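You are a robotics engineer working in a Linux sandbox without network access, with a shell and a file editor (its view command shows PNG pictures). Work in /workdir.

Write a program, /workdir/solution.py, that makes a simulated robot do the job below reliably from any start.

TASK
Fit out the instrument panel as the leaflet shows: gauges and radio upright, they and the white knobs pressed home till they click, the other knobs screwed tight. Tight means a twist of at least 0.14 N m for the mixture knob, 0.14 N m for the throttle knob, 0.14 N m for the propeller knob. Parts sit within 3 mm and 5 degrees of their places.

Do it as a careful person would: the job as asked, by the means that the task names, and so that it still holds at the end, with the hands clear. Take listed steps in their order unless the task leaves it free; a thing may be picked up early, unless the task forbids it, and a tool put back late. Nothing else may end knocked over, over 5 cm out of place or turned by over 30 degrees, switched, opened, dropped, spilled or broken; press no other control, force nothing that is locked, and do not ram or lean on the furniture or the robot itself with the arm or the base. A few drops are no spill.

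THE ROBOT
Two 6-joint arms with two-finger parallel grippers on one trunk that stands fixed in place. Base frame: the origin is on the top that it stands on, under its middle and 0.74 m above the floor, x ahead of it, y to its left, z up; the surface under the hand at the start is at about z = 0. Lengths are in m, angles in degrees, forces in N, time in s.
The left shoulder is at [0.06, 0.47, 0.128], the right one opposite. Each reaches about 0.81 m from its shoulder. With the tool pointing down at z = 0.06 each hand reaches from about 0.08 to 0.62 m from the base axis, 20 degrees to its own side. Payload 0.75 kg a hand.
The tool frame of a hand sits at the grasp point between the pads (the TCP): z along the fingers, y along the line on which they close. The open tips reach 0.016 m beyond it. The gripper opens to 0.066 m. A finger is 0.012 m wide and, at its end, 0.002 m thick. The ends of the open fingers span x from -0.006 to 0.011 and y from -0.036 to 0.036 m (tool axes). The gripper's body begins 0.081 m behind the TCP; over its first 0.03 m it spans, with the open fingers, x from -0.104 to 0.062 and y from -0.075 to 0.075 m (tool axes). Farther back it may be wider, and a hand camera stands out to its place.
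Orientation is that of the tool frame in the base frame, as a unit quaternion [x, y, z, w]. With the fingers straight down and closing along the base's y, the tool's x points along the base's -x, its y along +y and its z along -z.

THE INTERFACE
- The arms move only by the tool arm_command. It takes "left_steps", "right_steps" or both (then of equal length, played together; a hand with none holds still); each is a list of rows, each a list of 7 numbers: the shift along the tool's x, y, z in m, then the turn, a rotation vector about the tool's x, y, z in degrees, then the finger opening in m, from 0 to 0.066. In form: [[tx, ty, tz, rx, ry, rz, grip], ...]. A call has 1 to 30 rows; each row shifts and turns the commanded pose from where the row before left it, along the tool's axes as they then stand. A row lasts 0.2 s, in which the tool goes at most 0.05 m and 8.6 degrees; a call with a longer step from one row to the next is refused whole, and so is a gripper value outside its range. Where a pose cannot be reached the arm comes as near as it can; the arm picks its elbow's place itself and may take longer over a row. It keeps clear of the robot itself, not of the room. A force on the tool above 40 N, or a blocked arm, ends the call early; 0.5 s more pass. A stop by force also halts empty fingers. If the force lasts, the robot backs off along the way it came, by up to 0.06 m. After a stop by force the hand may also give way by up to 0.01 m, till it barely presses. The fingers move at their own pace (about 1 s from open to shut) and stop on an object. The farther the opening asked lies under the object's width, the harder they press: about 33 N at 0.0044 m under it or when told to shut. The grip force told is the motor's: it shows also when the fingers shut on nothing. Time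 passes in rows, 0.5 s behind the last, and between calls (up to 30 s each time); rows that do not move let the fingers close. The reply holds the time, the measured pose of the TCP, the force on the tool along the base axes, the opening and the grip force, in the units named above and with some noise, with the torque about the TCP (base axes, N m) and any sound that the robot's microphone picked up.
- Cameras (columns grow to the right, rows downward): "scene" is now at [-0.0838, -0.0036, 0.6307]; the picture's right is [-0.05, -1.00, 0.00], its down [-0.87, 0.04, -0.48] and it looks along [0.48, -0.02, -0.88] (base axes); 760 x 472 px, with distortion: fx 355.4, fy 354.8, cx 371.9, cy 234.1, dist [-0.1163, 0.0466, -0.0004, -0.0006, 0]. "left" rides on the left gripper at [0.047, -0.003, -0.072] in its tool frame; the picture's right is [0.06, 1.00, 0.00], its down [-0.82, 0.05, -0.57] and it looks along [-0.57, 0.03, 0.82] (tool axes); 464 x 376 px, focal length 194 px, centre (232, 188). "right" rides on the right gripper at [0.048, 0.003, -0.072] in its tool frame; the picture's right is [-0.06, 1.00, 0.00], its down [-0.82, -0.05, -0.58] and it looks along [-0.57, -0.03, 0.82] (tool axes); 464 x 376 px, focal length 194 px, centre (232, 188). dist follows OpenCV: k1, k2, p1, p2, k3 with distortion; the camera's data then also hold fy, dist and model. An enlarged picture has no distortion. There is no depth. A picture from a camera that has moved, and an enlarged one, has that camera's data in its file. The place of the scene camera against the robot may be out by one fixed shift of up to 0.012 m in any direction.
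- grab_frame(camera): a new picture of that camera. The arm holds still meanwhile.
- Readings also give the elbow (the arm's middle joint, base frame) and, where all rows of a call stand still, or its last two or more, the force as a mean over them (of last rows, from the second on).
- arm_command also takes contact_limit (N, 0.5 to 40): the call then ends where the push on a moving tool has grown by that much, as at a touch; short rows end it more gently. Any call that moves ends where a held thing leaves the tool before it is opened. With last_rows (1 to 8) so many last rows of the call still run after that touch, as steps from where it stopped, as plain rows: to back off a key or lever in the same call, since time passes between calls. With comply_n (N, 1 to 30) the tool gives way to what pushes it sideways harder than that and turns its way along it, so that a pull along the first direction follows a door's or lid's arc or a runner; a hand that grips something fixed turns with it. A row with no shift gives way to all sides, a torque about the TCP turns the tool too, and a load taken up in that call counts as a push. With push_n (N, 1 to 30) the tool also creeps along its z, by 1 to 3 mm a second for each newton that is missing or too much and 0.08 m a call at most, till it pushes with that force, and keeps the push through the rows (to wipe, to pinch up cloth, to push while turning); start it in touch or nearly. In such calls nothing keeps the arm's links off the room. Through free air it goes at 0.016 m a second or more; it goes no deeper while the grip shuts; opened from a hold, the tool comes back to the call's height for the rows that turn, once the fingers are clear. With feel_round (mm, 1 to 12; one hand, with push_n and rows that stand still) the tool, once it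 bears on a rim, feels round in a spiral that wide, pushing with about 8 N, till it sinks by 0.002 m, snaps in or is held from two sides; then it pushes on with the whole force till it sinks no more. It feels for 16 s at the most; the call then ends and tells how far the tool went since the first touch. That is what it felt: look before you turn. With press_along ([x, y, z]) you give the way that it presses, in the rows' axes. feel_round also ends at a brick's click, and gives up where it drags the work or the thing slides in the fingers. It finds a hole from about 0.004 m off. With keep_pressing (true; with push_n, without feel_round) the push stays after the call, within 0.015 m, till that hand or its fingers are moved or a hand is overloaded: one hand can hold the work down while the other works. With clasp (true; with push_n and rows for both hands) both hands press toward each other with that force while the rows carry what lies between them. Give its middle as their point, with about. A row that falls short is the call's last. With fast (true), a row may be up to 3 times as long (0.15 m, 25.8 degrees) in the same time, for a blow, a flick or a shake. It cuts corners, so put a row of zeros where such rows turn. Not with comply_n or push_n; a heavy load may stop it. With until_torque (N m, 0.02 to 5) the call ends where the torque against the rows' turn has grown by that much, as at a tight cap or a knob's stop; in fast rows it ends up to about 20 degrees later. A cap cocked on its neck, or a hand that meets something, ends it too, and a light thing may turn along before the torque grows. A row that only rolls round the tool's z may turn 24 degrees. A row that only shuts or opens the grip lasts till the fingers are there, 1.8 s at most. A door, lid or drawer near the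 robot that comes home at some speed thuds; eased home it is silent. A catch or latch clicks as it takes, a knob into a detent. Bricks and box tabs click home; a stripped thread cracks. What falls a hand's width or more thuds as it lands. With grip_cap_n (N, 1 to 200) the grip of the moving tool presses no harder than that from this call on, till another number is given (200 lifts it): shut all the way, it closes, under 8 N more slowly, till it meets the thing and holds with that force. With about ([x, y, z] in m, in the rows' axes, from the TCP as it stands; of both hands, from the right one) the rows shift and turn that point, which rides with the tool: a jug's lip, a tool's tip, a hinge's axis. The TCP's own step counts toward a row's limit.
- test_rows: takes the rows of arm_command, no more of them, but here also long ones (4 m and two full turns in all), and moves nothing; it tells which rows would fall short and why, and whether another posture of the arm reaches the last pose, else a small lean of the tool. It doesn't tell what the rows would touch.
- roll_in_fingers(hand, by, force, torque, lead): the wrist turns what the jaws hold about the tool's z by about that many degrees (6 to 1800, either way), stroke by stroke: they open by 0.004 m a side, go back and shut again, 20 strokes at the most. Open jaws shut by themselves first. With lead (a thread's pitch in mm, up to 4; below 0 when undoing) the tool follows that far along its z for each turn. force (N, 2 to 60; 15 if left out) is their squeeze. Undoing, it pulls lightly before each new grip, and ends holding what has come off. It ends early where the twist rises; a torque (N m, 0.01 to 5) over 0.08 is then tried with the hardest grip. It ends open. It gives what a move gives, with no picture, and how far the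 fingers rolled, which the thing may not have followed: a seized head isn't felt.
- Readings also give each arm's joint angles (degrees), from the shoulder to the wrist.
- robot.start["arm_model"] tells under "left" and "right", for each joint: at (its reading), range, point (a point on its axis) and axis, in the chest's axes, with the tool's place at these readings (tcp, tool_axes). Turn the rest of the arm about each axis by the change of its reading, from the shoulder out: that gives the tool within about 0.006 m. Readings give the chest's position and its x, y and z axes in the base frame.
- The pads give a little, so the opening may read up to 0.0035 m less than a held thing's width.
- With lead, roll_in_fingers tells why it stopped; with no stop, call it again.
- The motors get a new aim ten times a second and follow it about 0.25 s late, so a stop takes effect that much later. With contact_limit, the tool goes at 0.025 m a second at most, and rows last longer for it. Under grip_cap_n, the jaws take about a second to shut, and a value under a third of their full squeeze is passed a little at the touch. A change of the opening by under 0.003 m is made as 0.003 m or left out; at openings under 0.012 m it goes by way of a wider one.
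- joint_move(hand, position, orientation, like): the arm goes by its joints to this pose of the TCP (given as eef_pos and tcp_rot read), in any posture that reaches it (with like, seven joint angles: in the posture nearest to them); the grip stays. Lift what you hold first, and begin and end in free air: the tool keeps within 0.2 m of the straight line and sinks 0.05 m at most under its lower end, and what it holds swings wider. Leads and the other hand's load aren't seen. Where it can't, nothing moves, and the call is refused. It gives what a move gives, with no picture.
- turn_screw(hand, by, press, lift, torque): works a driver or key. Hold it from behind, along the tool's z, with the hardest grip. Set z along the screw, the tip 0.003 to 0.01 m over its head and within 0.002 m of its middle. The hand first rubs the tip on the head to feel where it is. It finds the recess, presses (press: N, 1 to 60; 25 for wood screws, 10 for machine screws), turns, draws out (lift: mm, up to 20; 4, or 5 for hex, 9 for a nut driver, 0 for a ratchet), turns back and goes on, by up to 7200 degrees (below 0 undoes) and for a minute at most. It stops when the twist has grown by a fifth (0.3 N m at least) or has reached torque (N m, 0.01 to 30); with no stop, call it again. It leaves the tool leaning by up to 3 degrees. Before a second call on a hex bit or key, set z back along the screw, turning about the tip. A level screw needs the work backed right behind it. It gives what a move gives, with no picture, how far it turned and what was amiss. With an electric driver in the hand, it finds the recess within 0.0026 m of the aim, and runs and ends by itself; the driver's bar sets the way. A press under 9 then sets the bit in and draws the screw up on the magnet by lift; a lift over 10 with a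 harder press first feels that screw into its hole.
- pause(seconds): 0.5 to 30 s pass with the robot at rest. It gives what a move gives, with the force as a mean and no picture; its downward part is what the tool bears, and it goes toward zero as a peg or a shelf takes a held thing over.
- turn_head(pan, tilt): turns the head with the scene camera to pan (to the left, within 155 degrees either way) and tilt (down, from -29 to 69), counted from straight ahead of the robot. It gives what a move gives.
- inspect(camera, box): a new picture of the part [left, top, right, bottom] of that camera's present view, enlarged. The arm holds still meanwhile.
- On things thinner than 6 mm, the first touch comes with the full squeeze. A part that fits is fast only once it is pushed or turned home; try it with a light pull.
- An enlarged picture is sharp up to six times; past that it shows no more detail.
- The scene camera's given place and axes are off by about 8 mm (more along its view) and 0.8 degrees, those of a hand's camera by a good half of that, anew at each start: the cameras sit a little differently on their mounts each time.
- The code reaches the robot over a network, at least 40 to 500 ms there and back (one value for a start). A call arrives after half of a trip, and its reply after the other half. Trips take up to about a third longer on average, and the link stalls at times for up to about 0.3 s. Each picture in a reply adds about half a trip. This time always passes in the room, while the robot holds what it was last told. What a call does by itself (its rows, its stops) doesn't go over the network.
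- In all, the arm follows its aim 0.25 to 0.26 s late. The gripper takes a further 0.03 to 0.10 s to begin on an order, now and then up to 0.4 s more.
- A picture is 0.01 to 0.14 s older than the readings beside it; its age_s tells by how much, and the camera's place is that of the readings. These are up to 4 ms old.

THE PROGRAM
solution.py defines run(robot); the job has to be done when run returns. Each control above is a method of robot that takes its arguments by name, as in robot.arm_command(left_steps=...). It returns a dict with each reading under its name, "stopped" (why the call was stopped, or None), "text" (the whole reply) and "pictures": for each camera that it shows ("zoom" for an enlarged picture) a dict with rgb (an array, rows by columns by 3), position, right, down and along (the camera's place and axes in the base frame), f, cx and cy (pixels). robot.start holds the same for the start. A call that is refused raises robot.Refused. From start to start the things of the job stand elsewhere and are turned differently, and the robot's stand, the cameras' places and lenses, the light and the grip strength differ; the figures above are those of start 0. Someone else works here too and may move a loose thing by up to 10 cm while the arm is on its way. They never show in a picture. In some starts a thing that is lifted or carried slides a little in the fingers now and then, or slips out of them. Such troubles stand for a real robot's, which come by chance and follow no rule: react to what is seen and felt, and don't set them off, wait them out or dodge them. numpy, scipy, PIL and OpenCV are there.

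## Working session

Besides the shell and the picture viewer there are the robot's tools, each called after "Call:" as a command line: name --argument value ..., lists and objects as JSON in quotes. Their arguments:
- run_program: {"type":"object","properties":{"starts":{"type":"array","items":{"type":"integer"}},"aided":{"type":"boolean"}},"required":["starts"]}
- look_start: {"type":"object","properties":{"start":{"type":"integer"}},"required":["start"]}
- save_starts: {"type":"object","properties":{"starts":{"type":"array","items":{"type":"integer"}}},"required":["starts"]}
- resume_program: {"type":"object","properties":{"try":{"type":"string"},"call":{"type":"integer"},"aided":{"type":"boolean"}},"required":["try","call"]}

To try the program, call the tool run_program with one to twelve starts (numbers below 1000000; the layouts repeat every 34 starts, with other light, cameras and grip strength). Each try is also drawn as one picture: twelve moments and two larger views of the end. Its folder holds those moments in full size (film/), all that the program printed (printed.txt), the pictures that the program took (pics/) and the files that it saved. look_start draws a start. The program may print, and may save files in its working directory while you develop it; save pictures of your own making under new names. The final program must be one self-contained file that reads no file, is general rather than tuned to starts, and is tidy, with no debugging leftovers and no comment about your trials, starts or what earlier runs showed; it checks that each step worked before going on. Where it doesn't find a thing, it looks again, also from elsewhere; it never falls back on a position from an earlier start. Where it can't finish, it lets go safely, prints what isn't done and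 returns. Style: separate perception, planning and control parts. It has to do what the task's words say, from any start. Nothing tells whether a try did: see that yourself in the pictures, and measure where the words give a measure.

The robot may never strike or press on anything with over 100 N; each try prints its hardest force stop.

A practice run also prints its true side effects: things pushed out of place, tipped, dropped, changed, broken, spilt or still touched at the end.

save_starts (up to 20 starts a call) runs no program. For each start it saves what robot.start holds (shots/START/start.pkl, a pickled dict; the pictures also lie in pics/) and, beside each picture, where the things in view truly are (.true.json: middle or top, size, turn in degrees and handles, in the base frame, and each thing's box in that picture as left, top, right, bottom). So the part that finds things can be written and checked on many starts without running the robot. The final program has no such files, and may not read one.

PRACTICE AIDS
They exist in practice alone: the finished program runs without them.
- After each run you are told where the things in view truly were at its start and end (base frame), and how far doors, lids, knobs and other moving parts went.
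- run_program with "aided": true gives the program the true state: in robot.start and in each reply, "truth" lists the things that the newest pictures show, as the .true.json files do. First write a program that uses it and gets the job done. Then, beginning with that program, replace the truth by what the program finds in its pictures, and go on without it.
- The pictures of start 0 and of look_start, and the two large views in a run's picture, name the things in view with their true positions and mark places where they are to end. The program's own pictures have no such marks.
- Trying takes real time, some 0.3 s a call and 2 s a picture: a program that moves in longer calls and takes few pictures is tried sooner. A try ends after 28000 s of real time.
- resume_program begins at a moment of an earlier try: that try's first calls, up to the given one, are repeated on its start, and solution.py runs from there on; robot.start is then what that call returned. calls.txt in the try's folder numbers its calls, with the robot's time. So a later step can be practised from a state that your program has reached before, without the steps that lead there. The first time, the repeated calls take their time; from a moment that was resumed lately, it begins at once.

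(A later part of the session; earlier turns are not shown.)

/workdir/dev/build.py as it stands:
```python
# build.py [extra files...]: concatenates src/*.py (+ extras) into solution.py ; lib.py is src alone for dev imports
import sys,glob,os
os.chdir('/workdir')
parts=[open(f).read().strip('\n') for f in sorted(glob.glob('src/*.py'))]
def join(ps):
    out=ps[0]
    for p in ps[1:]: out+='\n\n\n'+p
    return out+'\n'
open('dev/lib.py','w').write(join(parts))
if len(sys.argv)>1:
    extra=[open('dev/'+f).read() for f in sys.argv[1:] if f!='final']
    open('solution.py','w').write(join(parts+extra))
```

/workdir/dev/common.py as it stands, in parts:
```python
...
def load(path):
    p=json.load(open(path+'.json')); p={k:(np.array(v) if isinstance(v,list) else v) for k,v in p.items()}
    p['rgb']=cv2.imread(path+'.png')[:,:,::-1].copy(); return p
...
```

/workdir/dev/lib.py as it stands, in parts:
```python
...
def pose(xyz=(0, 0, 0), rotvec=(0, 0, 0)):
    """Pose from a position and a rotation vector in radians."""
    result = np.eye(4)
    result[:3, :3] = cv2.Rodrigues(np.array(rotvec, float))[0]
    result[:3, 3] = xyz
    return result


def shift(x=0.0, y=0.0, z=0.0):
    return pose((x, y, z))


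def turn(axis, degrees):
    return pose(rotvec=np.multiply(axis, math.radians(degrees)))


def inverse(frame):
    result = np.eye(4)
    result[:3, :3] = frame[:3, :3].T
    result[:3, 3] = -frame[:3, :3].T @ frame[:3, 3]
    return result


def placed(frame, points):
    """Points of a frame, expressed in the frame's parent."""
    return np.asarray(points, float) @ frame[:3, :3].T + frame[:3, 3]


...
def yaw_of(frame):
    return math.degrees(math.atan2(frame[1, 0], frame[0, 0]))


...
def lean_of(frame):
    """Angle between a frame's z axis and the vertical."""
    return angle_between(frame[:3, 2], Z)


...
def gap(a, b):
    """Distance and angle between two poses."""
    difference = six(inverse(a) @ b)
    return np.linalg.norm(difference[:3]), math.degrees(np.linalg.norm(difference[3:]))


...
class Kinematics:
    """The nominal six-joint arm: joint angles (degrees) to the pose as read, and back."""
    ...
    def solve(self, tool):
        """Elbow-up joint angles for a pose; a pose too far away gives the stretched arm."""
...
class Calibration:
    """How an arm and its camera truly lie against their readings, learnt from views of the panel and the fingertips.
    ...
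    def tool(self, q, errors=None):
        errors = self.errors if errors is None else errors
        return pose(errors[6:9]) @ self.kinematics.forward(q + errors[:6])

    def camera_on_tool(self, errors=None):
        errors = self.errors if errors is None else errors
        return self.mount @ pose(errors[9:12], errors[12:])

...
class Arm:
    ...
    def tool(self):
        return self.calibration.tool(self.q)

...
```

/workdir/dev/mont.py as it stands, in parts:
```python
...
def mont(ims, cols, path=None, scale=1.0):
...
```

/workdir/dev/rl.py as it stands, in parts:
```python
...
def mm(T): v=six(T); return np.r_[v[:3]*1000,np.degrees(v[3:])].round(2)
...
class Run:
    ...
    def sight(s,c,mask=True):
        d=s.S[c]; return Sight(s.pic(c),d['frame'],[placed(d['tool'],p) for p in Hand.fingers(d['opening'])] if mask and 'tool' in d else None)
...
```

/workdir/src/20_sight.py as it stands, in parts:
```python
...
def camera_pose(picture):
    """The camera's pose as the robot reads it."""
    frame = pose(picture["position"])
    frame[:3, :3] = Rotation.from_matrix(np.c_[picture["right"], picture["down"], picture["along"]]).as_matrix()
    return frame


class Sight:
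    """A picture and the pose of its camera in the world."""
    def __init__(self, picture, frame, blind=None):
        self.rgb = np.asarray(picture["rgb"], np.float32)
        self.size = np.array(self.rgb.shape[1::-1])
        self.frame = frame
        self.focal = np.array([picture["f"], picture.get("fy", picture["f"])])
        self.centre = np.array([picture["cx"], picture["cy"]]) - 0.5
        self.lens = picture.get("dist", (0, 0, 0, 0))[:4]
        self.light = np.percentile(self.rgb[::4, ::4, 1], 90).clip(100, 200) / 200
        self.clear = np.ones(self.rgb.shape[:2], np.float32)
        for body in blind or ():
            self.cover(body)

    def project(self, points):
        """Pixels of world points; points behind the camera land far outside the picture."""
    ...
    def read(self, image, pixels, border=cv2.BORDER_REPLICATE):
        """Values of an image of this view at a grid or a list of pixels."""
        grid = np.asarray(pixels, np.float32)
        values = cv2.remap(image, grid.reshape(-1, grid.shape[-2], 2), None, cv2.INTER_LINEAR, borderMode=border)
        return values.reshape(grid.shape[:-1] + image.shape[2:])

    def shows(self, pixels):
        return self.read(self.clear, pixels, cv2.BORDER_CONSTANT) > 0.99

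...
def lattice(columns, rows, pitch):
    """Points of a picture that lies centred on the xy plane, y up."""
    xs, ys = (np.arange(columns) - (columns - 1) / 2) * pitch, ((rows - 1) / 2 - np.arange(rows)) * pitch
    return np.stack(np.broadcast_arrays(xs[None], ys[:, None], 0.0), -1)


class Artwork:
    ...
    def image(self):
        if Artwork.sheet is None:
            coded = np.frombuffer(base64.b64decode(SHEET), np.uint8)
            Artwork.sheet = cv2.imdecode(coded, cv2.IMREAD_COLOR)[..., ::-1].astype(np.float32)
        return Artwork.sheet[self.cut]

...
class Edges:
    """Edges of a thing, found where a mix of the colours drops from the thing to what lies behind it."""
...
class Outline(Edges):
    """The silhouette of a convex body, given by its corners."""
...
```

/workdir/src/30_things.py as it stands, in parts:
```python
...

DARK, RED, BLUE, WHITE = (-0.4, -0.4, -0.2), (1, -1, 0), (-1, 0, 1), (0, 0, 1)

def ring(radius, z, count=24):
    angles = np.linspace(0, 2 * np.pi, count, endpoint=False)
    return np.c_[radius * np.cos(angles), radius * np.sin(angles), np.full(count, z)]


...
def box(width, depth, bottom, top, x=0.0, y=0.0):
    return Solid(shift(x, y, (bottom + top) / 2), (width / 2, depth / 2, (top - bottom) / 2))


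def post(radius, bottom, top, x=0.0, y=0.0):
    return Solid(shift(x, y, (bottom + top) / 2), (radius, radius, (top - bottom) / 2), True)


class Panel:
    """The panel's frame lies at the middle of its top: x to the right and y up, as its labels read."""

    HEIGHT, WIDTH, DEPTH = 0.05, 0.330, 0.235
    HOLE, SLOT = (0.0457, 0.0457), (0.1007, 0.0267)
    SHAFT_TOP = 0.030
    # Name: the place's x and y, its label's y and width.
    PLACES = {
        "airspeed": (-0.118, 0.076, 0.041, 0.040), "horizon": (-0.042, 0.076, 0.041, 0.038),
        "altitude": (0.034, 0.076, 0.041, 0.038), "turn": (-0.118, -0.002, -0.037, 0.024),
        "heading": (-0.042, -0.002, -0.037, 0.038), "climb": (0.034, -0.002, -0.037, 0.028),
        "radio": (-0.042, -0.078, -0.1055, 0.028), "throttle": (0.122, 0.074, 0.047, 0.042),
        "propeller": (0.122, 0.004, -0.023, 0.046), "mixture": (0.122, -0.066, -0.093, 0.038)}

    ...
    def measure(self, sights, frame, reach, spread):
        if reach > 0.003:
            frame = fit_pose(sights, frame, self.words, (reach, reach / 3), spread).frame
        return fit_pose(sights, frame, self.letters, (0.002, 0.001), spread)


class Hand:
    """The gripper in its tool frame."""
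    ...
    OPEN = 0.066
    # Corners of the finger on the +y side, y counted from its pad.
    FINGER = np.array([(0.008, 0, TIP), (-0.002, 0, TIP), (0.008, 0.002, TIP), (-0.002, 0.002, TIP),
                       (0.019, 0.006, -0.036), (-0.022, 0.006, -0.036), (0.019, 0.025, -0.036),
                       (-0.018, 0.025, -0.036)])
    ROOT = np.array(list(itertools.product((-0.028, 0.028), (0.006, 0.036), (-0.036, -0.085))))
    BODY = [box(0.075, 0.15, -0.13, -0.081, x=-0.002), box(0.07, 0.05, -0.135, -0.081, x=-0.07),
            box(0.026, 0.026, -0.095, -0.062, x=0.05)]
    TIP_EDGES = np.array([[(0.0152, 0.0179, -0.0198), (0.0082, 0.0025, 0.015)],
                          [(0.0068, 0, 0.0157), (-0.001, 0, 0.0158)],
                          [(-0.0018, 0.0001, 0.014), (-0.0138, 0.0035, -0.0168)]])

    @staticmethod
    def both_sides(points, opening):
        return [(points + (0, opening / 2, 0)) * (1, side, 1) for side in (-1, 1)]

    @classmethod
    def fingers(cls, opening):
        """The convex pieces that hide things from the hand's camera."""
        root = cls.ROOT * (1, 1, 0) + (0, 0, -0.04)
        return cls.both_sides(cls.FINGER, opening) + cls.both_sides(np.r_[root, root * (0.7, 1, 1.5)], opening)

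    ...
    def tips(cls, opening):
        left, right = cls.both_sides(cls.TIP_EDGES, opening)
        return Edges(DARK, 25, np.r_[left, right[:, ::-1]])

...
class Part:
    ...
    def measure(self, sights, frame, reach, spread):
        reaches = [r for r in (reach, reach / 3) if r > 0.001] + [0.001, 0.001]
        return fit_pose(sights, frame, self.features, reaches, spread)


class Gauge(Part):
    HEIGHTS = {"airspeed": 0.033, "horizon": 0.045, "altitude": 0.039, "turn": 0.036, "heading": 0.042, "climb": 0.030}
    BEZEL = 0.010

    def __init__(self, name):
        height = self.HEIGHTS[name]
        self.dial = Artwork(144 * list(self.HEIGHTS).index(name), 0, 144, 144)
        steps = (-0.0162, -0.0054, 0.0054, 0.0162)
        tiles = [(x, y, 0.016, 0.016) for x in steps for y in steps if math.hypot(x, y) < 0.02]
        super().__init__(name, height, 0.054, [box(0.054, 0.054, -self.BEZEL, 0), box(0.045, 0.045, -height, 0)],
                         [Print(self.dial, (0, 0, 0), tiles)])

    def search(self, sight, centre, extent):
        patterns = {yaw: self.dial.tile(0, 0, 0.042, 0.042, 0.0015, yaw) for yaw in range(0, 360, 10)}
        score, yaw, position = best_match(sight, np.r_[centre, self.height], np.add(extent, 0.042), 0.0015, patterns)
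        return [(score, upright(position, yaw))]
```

View /workdir/tmp/m.png

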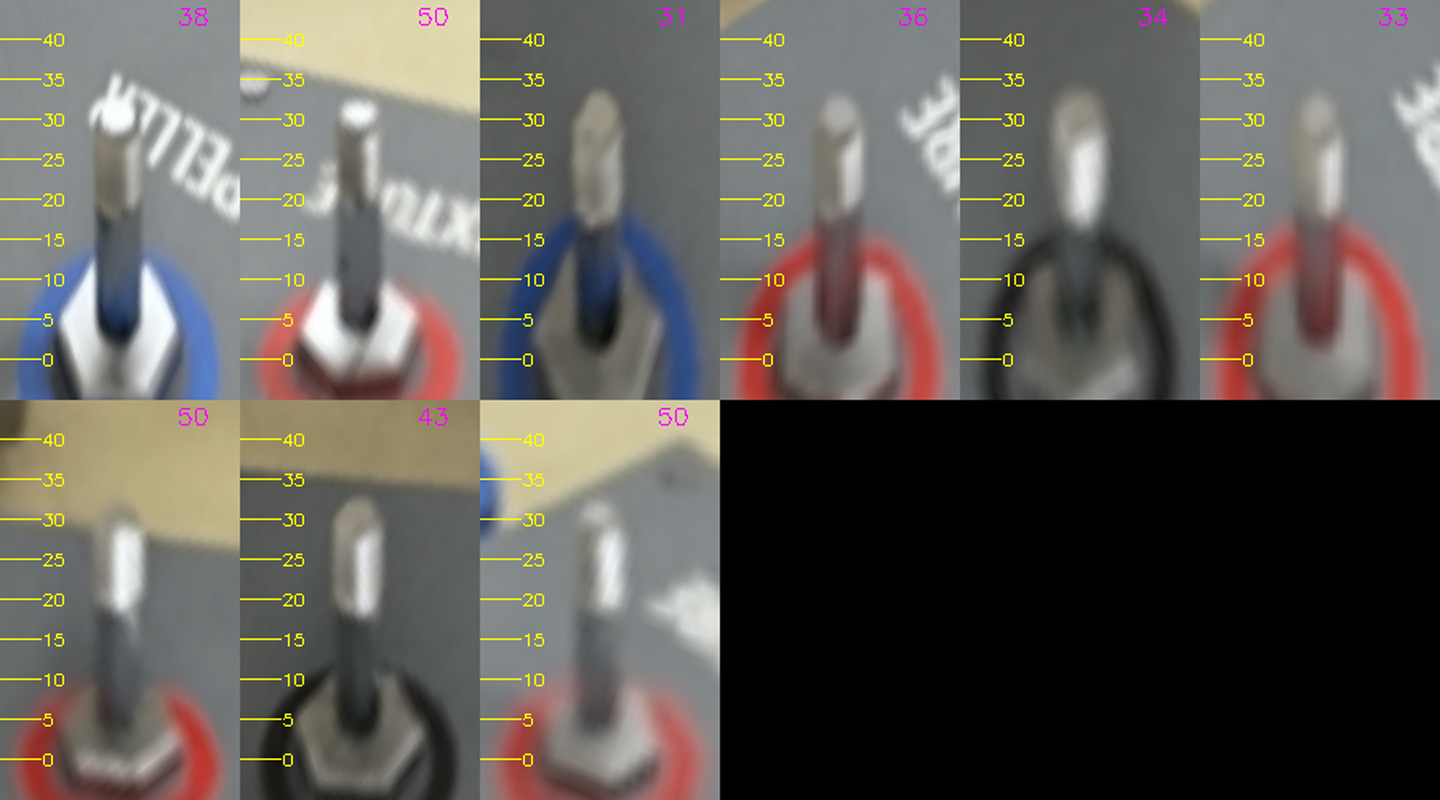

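```bash
cd /workdir; python3 - <<'E'
s=open('src/30_things.py').read()
s=s.replace("HEIGHT, WIDTH, DEPTH = 0.05, 0.330, 0.235","HEIGHT, WIDTH, DEPTH = 0.051, 0.330, 0.235").replace("SHAFT_TOP = 0.030","SHAFT_TOP = 0.0305")
s=s.replace('''    TIP_EDGES = np.array([[(0.0152, 0.0179, -0.0198), (0.0082, 0.0025, 0.015)],
                          [(0.0068, 0, 0.0157), (-0.001, 0, 0.0158)],
                          [(-0.0018, 0.0001, 0.014), (-0.0138, 0.0035, -0.0168)]])''','''    TIP_EDGES = np.array([[(0.0154, 0.0179, -0.0196), (0.0084, 0.0025, 0.0152)],
                          [(0.007, 0, 0.0159), (-0.0008, 0, 0.016)],
                          [(-0.0016, 0.0001, 0.0142), (-0.0136, 0.0035, -0.0166)]])''')
s=s.replace("BEZEL = 0.010","BEZEL = 0.0115")
s=s.replace("DARK, RED, BLUE, WHITE = (-0.4, -0.4, -0.2), (1, -1, 0), (-1, 0, 1), (0, 0, 1)",
 '''# Mixes of red, green and blue in which things of each colour stand out.
MIXES = {"black": (-0.4, -0.4, -0.2), "red": (1, -1, 0), "blue": (-1, 0, 1), "white": (0, 0, 1)}''').replace("Edges(DARK,",'Edges(MIXES["black"],')
s+='''

class Knob(Part):
    def __init__(self, name, colour):
        radius, height, bevel = (0.0093, 0.0145, 0.0018) if colour == "white" else (0.0138, 0.020, 0.003)
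        crown = np.r_[ring(radius - bevel, 0), ring(radius, -bevel)]
        self.colour = colour
        self.body = crown if colour == "white" else np.r_[crown, ring(radius, -height)]
        super().__init__(name, height, 2 * radius, [post(radius, -height, 0)], [Outline(MIXES[colour], 14, self.body)])

    def search(self, sight, centre, extent):
        return silhouette_matches(sight, centre, extent, [shift(z=self.height)], [(self.colour, self.body[::2])])


class Radio(Part):
    BEZEL, SHAFT, SHAFTS = 0.008, 0.010, (-0.038, 0.038)
    LYING = shift(z=0.0182) @ turn(X, 80)

    def __init__(self):
        bezel, case = box(0.110, 0.034, -self.BEZEL, 0), box(0.100, 0.026, -0.036, 0)
        shafts = [post(0.003, 0, self.SHAFT, x) for x in self.SHAFTS]
        super().__init__("radio", 0.036, 0.034, [bezel, case, *shafts], [Outline(MIXES["black"], 14, bezel.corners())])

    def search(self, sight, centre, extent):
        bezel, case = (solid.corners() for solid in self.shape[:2])
        postures = [turn(Z, yaw) @ self.LYING for yaw in range(0, 360, 10)]
        return silhouette_matches(sight, centre, extent, postures, [("black", bezel), ("any", np.r_[bezel, case])])
'''
open('src/30_things.py','w').write(s)
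E
cat >> src/35_finding.py <<'E'


def likeness(sight, colour):
    """How much each pixel looks like that colour and unlike the table, from 0 to 1."""
    if colour not in sight.likenesses:
        pixels = sight.rgb[::3, ::3].reshape(-1, 3) + 1
        red, green, blue = pixels.T
        tan = pixels[(blue < 0.83 * green) & (blue > 0.4 * green) & (red > 0.9 * green) & (red < 1.4 * green)
                     & (green > 70)]
        table = np.median(tan, 0) if len(tan) > 50 else np.array([200.0, 185.0, 130.0])
        red, green, blue = np.moveaxis(np.log((cv2.blur(sight.rgb, (2, 2), anchor=(0, 0)) + 4) / table), -1, 0)

        def above(values, threshold, softness):
            return np.clip(0.5 + (values - threshold) / softness, 0, 1)

        plain = above(-abs(red - blue + 0.2), -0.8, 0.2) * above(green - red, -0.5, 0.2)
        looks = {"black": above(-green, 0.75, 0.3) * plain, "red": above(red - green, 0.45, 0.3),
                 "blue": above(blue - red, 0.95, 0.4), "white": above(blue - red, 0.17, 0.12) * above(blue, 0.05, 0.2)}
        looks["any"] = np.maximum(above(-green, 0.5, 0.3), above(blue - red, 0.17, 0.12))
        sight.likenesses = {name: image.astype(np.float32) for name, image in looks.items()}
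    return sight.likenesses[colour]


def silhouette_matches(sight, centre, extent, postures, bodies):
    """Poses on the table at which convex bodies fill their silhouettes with their colour and nothing around them."""
    pitch = 0.004
    spots = (lattice(round(extent[0] / pitch), round(extent[1] / pitch), pitch) + np.r_[centre, 0]).reshape(-1, 3)
    middle = sight.project(spots + placed(postures[0], bodies[0][1].mean(0)))[:, None]
    spots = spots[(sight.shows(middle) & (sight.read(likeness(sight, bodies[0][0]), middle) > 0.5))[:, 0]][:4000]
    if not len(spots):
        return []
    compass = ring(1, 0, 16)[:, :2]
    margin = 0.003 * sight.focal[0] / np.linalg.norm(spots - sight.frame[:3, 3], axis=1)[:, None, None] + 1
    scores = np.zeros((len(postures), len(spots)))
    for (index, posture), (colour, corners) in itertools.product(enumerate(postures), bodies):
        pixels = sight.project(spots[:, None] + placed(posture, corners))
        rim = np.take_along_axis(pixels, (pixels @ compass.T).argmax(1)[..., None], 1)
        outside, centres = rim + margin * compass, pixels.mean(1, keepdims=True)
        outside, rim = (np.concatenate([p, (p + np.roll(p, 1, 1)) / 2, (3 * p + np.roll(p, 1, 1)) / 4,
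                                        (p + 3 * np.roll(p, 1, 1)) / 4], 1) for p in (outside, rim))
        for probes, sign in ((0.75 * rim + 0.25 * centres, 1), (0.3 * rim + 0.7 * centres, 1), (outside, -2)):
            seen = sight.shows(probes)
            filled = (sight.read(likeness(sight, colour), probes) * seen).sum(1)
            scores[index] += sign * (filled + (3 if sign < 0 else 0)) / (seen.sum(1) + 6) / (2 * len(bodies))
    matches = []
    for spot in np.argsort(-scores.max(0))[:400]:
        frame = pose(spots[spot]) @ postures[scores[:, spot].argmax()]
        if scores[:, spot].max() > 0.25 and all(gap(frame, other)[0] > 0.025 for _, other in matches):
            matches.append((scores[:, spot].max(), frame))
    return matches
E
sed -i 's/^        self.clear = np.ones(self.rgb.shape\[:2\], np.float32)/        self.likenesses = {}\n&/' src/20_sight.py
sed -i 's/(cv2.blur(sight.rgb, (2, 2), anchor=(0, 0)) + 4)/(cv2.GaussianBlur(sight.rgb, (0, 0), 0.6) + 4)/' src/35_finding.py
cd dev; python3 build.py; cat > t_knob.py <<'E'
from rl import *
def draw(s,frame,pts,im=None,col=(255,0,255),k=1):
    im=cv2.resize(s.rgb[...,::-1].astype(np.uint8),None,fx=k,fy=k,interpolation=cv2.INTER_CUBIC) if im is None else im
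    px=(s.project(placed(frame,pts))+.5)*k-.5; h=cv2.convexHull((px*16).astype(np.int32)); cv2.polylines(im,[h],True,col,1,cv2.LINE_AA,4); return im
if __name__=='__main__':
    R=Run('010'); ims=[]
    for c,col,xy in ((112,'blue',(.183,-.279)),(114,'blue',(.183,-.279)),(116,'black',(.272,-.465)),(118,'black',(.272,-.465)),(120,'white',(.439,-.18))):
        s=R.sight(c); k=Knob('k',col); m=k.search(s,xy,(.1,.1)); print(c,[(round(a,2),mm(b)[:2]) for a,b in m])
        f=k.measure([s],m[0][1],0.004,[.005,.005,.01,.01,.01,.01]); print('  ',f.agreeing,f.in_view,mm(f.frame)); ims.append(draw(s,f.frame,k.body))
    from camerr import entries
    E=np.r_[-0.3975,-0.0141,-0.0308,1.3165,1.0488,1.0107,.00447,-.00153,-.00047,-.00094,.00007,-.00337,np.radians([.2563,-.008,.05])]
    L=pickle.load(open('../runs/006_start1/log.pkl','rb')); K=Kinematics(L[0][2],'right'); C=Calibration(K,'right'); C.errors=E; r=Radio()
    for n in ('076','081','086','093','098','105','112'):
        p=load(f'../runs/006_start1/pics/{n}_zoom'); q=K.solve(camera_pose(p)@inverse(C.mount)); s=Sight(p,C.tool(q)@C.camera_on_tool(),[placed(C.tool(q),b) for b in Hand.fingers(.066)])
        m=r.search(s,(.357,-.518),(.1,.1)); print(n,[(round(a,2),mm(b)[:3],round(yaw_of(b))) for a,b in m])
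        f=r.measure([s],m[0][1],0.006,[.005,.005,.005,1,8,1]); print('  ',f.agreeing,f.in_view,mm(f.frame)[:3],round(yaw_of(f.frame),1),lean_of(f.frame)); im=None
        for sol in r.shape: im=draw(s,f.frame,sol.corners(),im)
        ims.append(im)
    mont(ims,4,'../tmp/m.png')
E
python3 t_knob.py
```

```text
112 [(np.float64(0.87), array([ 199., -275.]))]
   63 90 [ 199.83 -275.08   14.96    0.      0.     -0.  ]
114 [(np.float64(0.87), array([ 199., -275.]))]
   89 90 [ 198.38 -276.36   21.11   -0.      0.     -0.  ]
116 [(np.float64(0.86), array([ 288., -465.]))]
   64 90 [ 291.75 -462.77   13.78    0.     -0.      0.  ]
118 [(np.float64(0.86), array([ 288., -465.]))]
   66 66 [ 289.02 -463.09   19.6     0.     -0.     -0.  ]
120 [(np.float64(0.87), array([ 455., -176.])), (np.float64(0.53), array([ 423., -136.])), (np.float64(0.33), array([ 423., -188.]))]
   60 75 [ 460.09 -172.51   -0.25   -0.     -0.     -0.  ]
076 [(np.float64(0.59), array([ 365. , -514. ,   18.2]), 110), (np.float64(0.48), array([ 381. , -558. ,   18.2]), 110), (np.float64(0.37), array([ 353. , -474. ,   18.2]), 110), (np.float64(0.27), array([ 309. , -474. ,   18.2]), -170)]
   62 84 [ 365.31 -512.36   19.66] 107.9 82.43471038482977
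081 [(np.float64(0.68), array([ 369. , -514. ,   18.2]), 110), (np.float64(0.51), array([ 381. , -542. ,   18.2]), 110), (np.float64(0.42), array([ 361. , -490. ,   18.2]), 110), (np.float64(0.39), array([ 341. , -562. ,   18.2]), 20), (np.float64(0.39), array([ 389. , -566. ,   18.2]), 110)]
   47 90 [ 368.65 -514.17   16.35] 109.3 81.45235150442834
086 [(np.float64(0.47), array([ 377. , -490. ,   18.2]), 90), (np.float64(0.44), array([ 385. , -514. ,   18.2]), 90), (np.float64(0.43), array([ 389. , -550. ,   18.2]), 10), (np.float64(0.36), array([ 361. , -470. ,   18.2]), 100)]
   4 79 [ 374.51 -485.36   13.22] 98.9 79.76464062926722
093 [(np.float64(0.58), array([ 381. , -566. ,   18.2]), 100), (np.float64(0.5), array([ 369. , -522. ,   18.2]), 110), (np.float64(0.32), array([ 361. , -498. ,   18.2]), 110)]
   37 54 [ 384.68 -567.83   21.4 ] 107.9 82.11618114589416
098 [(np.float64(0.72), array([ 369. , -518. ,   18.2]), 110), (np.float64(0.39), array([ 361. , -494. ,   18.2]), 110), (np.float64(0.35), array([ 377. , -558. ,   18.2]), 100)]
   67 90 [ 369.68 -519.23   22.88] 107.0 79.08332858753407
105 [(np.float64(0.73), array([ 369. , -514. ,   18.2]), 110), (np.float64(0.47), array([ 385. , -550. ,   18.2]), -170), (np.float64(0.39), array([ 357. , -474. ,   18.2]), 110), (np.float64(0.33), array([ 361. , -538. ,   18.2]), -100), (np.float64(0.3), array([ 349. , -498. ,   18.2]), 50)]
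   79 90 [ 368.41 -512.63   17.92] 108.1 78.55381154463774
112 [(np.float64(0.79), array([ 369. , -514. ,   18.2]), 110), (np.float64(0.46), array([ 393. , -566. ,   18.2]), 10), (np.float64(0.45), array([ 361. , -486. ,   18.2]), 110), (np.float64(0.44), array([ 377. , -538. ,   18.2]), 90), (np.float64(0.25), array([ 341. , -470. ,   18.2]), -50)]
   78 90 [ 367.78 -512.58   15.98] 108.0 78.17912219777907
```

View /workdir/tmp/m.png

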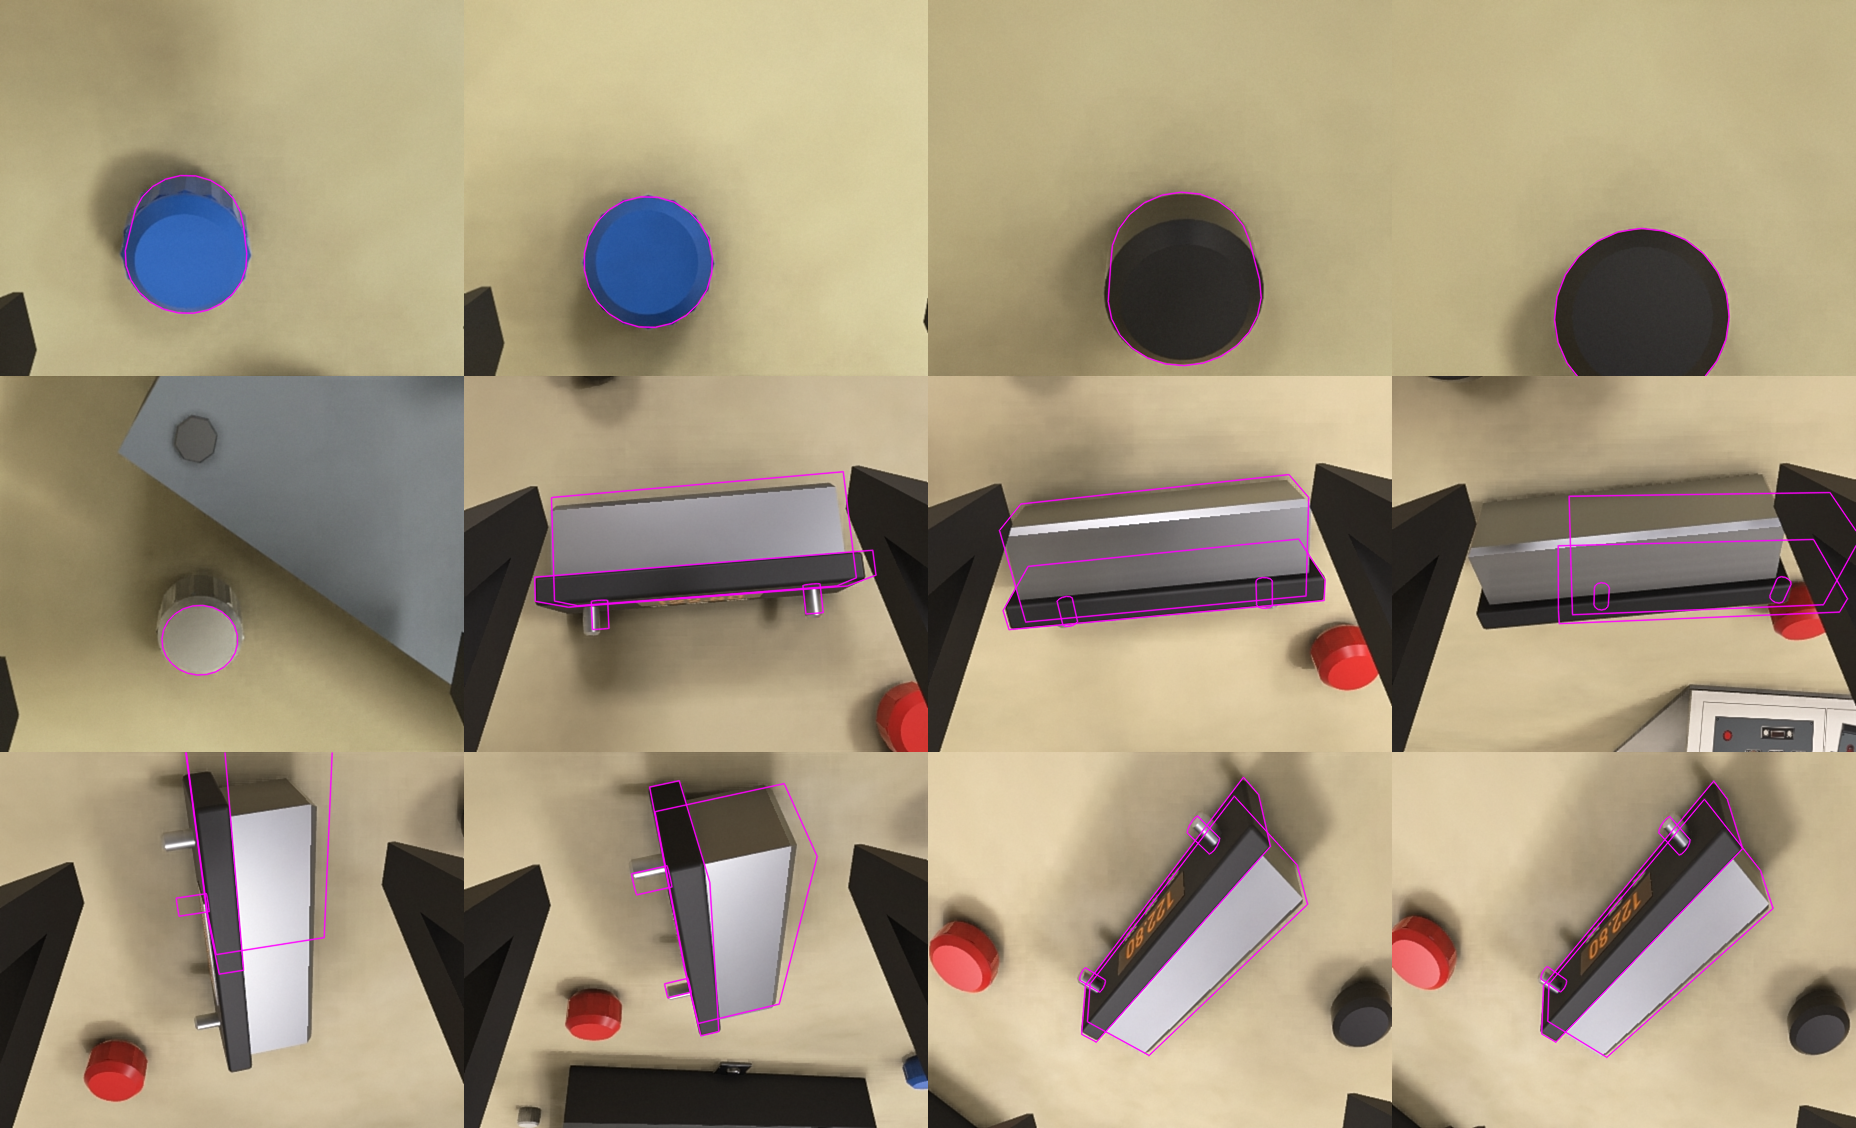

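```bash
cd /workdir/dev; cat > t_dims.py <<'E'
from rl import *
from t_knob import draw
R=Run('010'); ims=[]
def circ(s,F,r,z,im,k,col):
    px=(s.project(placed(F,ring(r,z,60)))+.5)*k-.5
    for u,v in px: cv2.circle(im,(int(u*16),int(v*16)),12,col,-1,cv2.LINE_AA,4)
for c,xy,rings in ((116,(.28902,-.46309),[(.011,.020),(.0138,.016),(.0138,.003),(.0138,0)]),(112,(.19838,-.27636),[(.011,.020),(.0135,.016),(.0135,.003),(.0135,0)]),(120,(.4557,-.1752),[(.0075,.0145),(.009,.012),(.009,.003),(.009,0)])):
    s=R.sight(c); k=4; im=cv2.resize((255*(s.rgb[...,::-1]/255)**.6).astype(np.uint8),None,fx=k,fy=k,interpolation=cv2.INTER_CUBIC); F=shift(*xy)
    for (r,z),col in zip(rings,[(255,0,255),(0,0,255),(0,255,0),(255,255,0)]): circ(s,F,r,z,im,k,col)
    u,v=(s.project(placed(F,(0,0,.01)))*k).astype(int); h=400 if c!=120 else 300; im=cv2.copyMakeBorder(im,h,h,h,h,0)[v:v+2*h,u:u+2*h]; ims.append(cv2.resize(im,(620,620),interpolation=cv2.INTER_AREA))
mont(ims,3,'../tmp/m.png')
E
python3 t_dims.py
```

```text
(no output)
```

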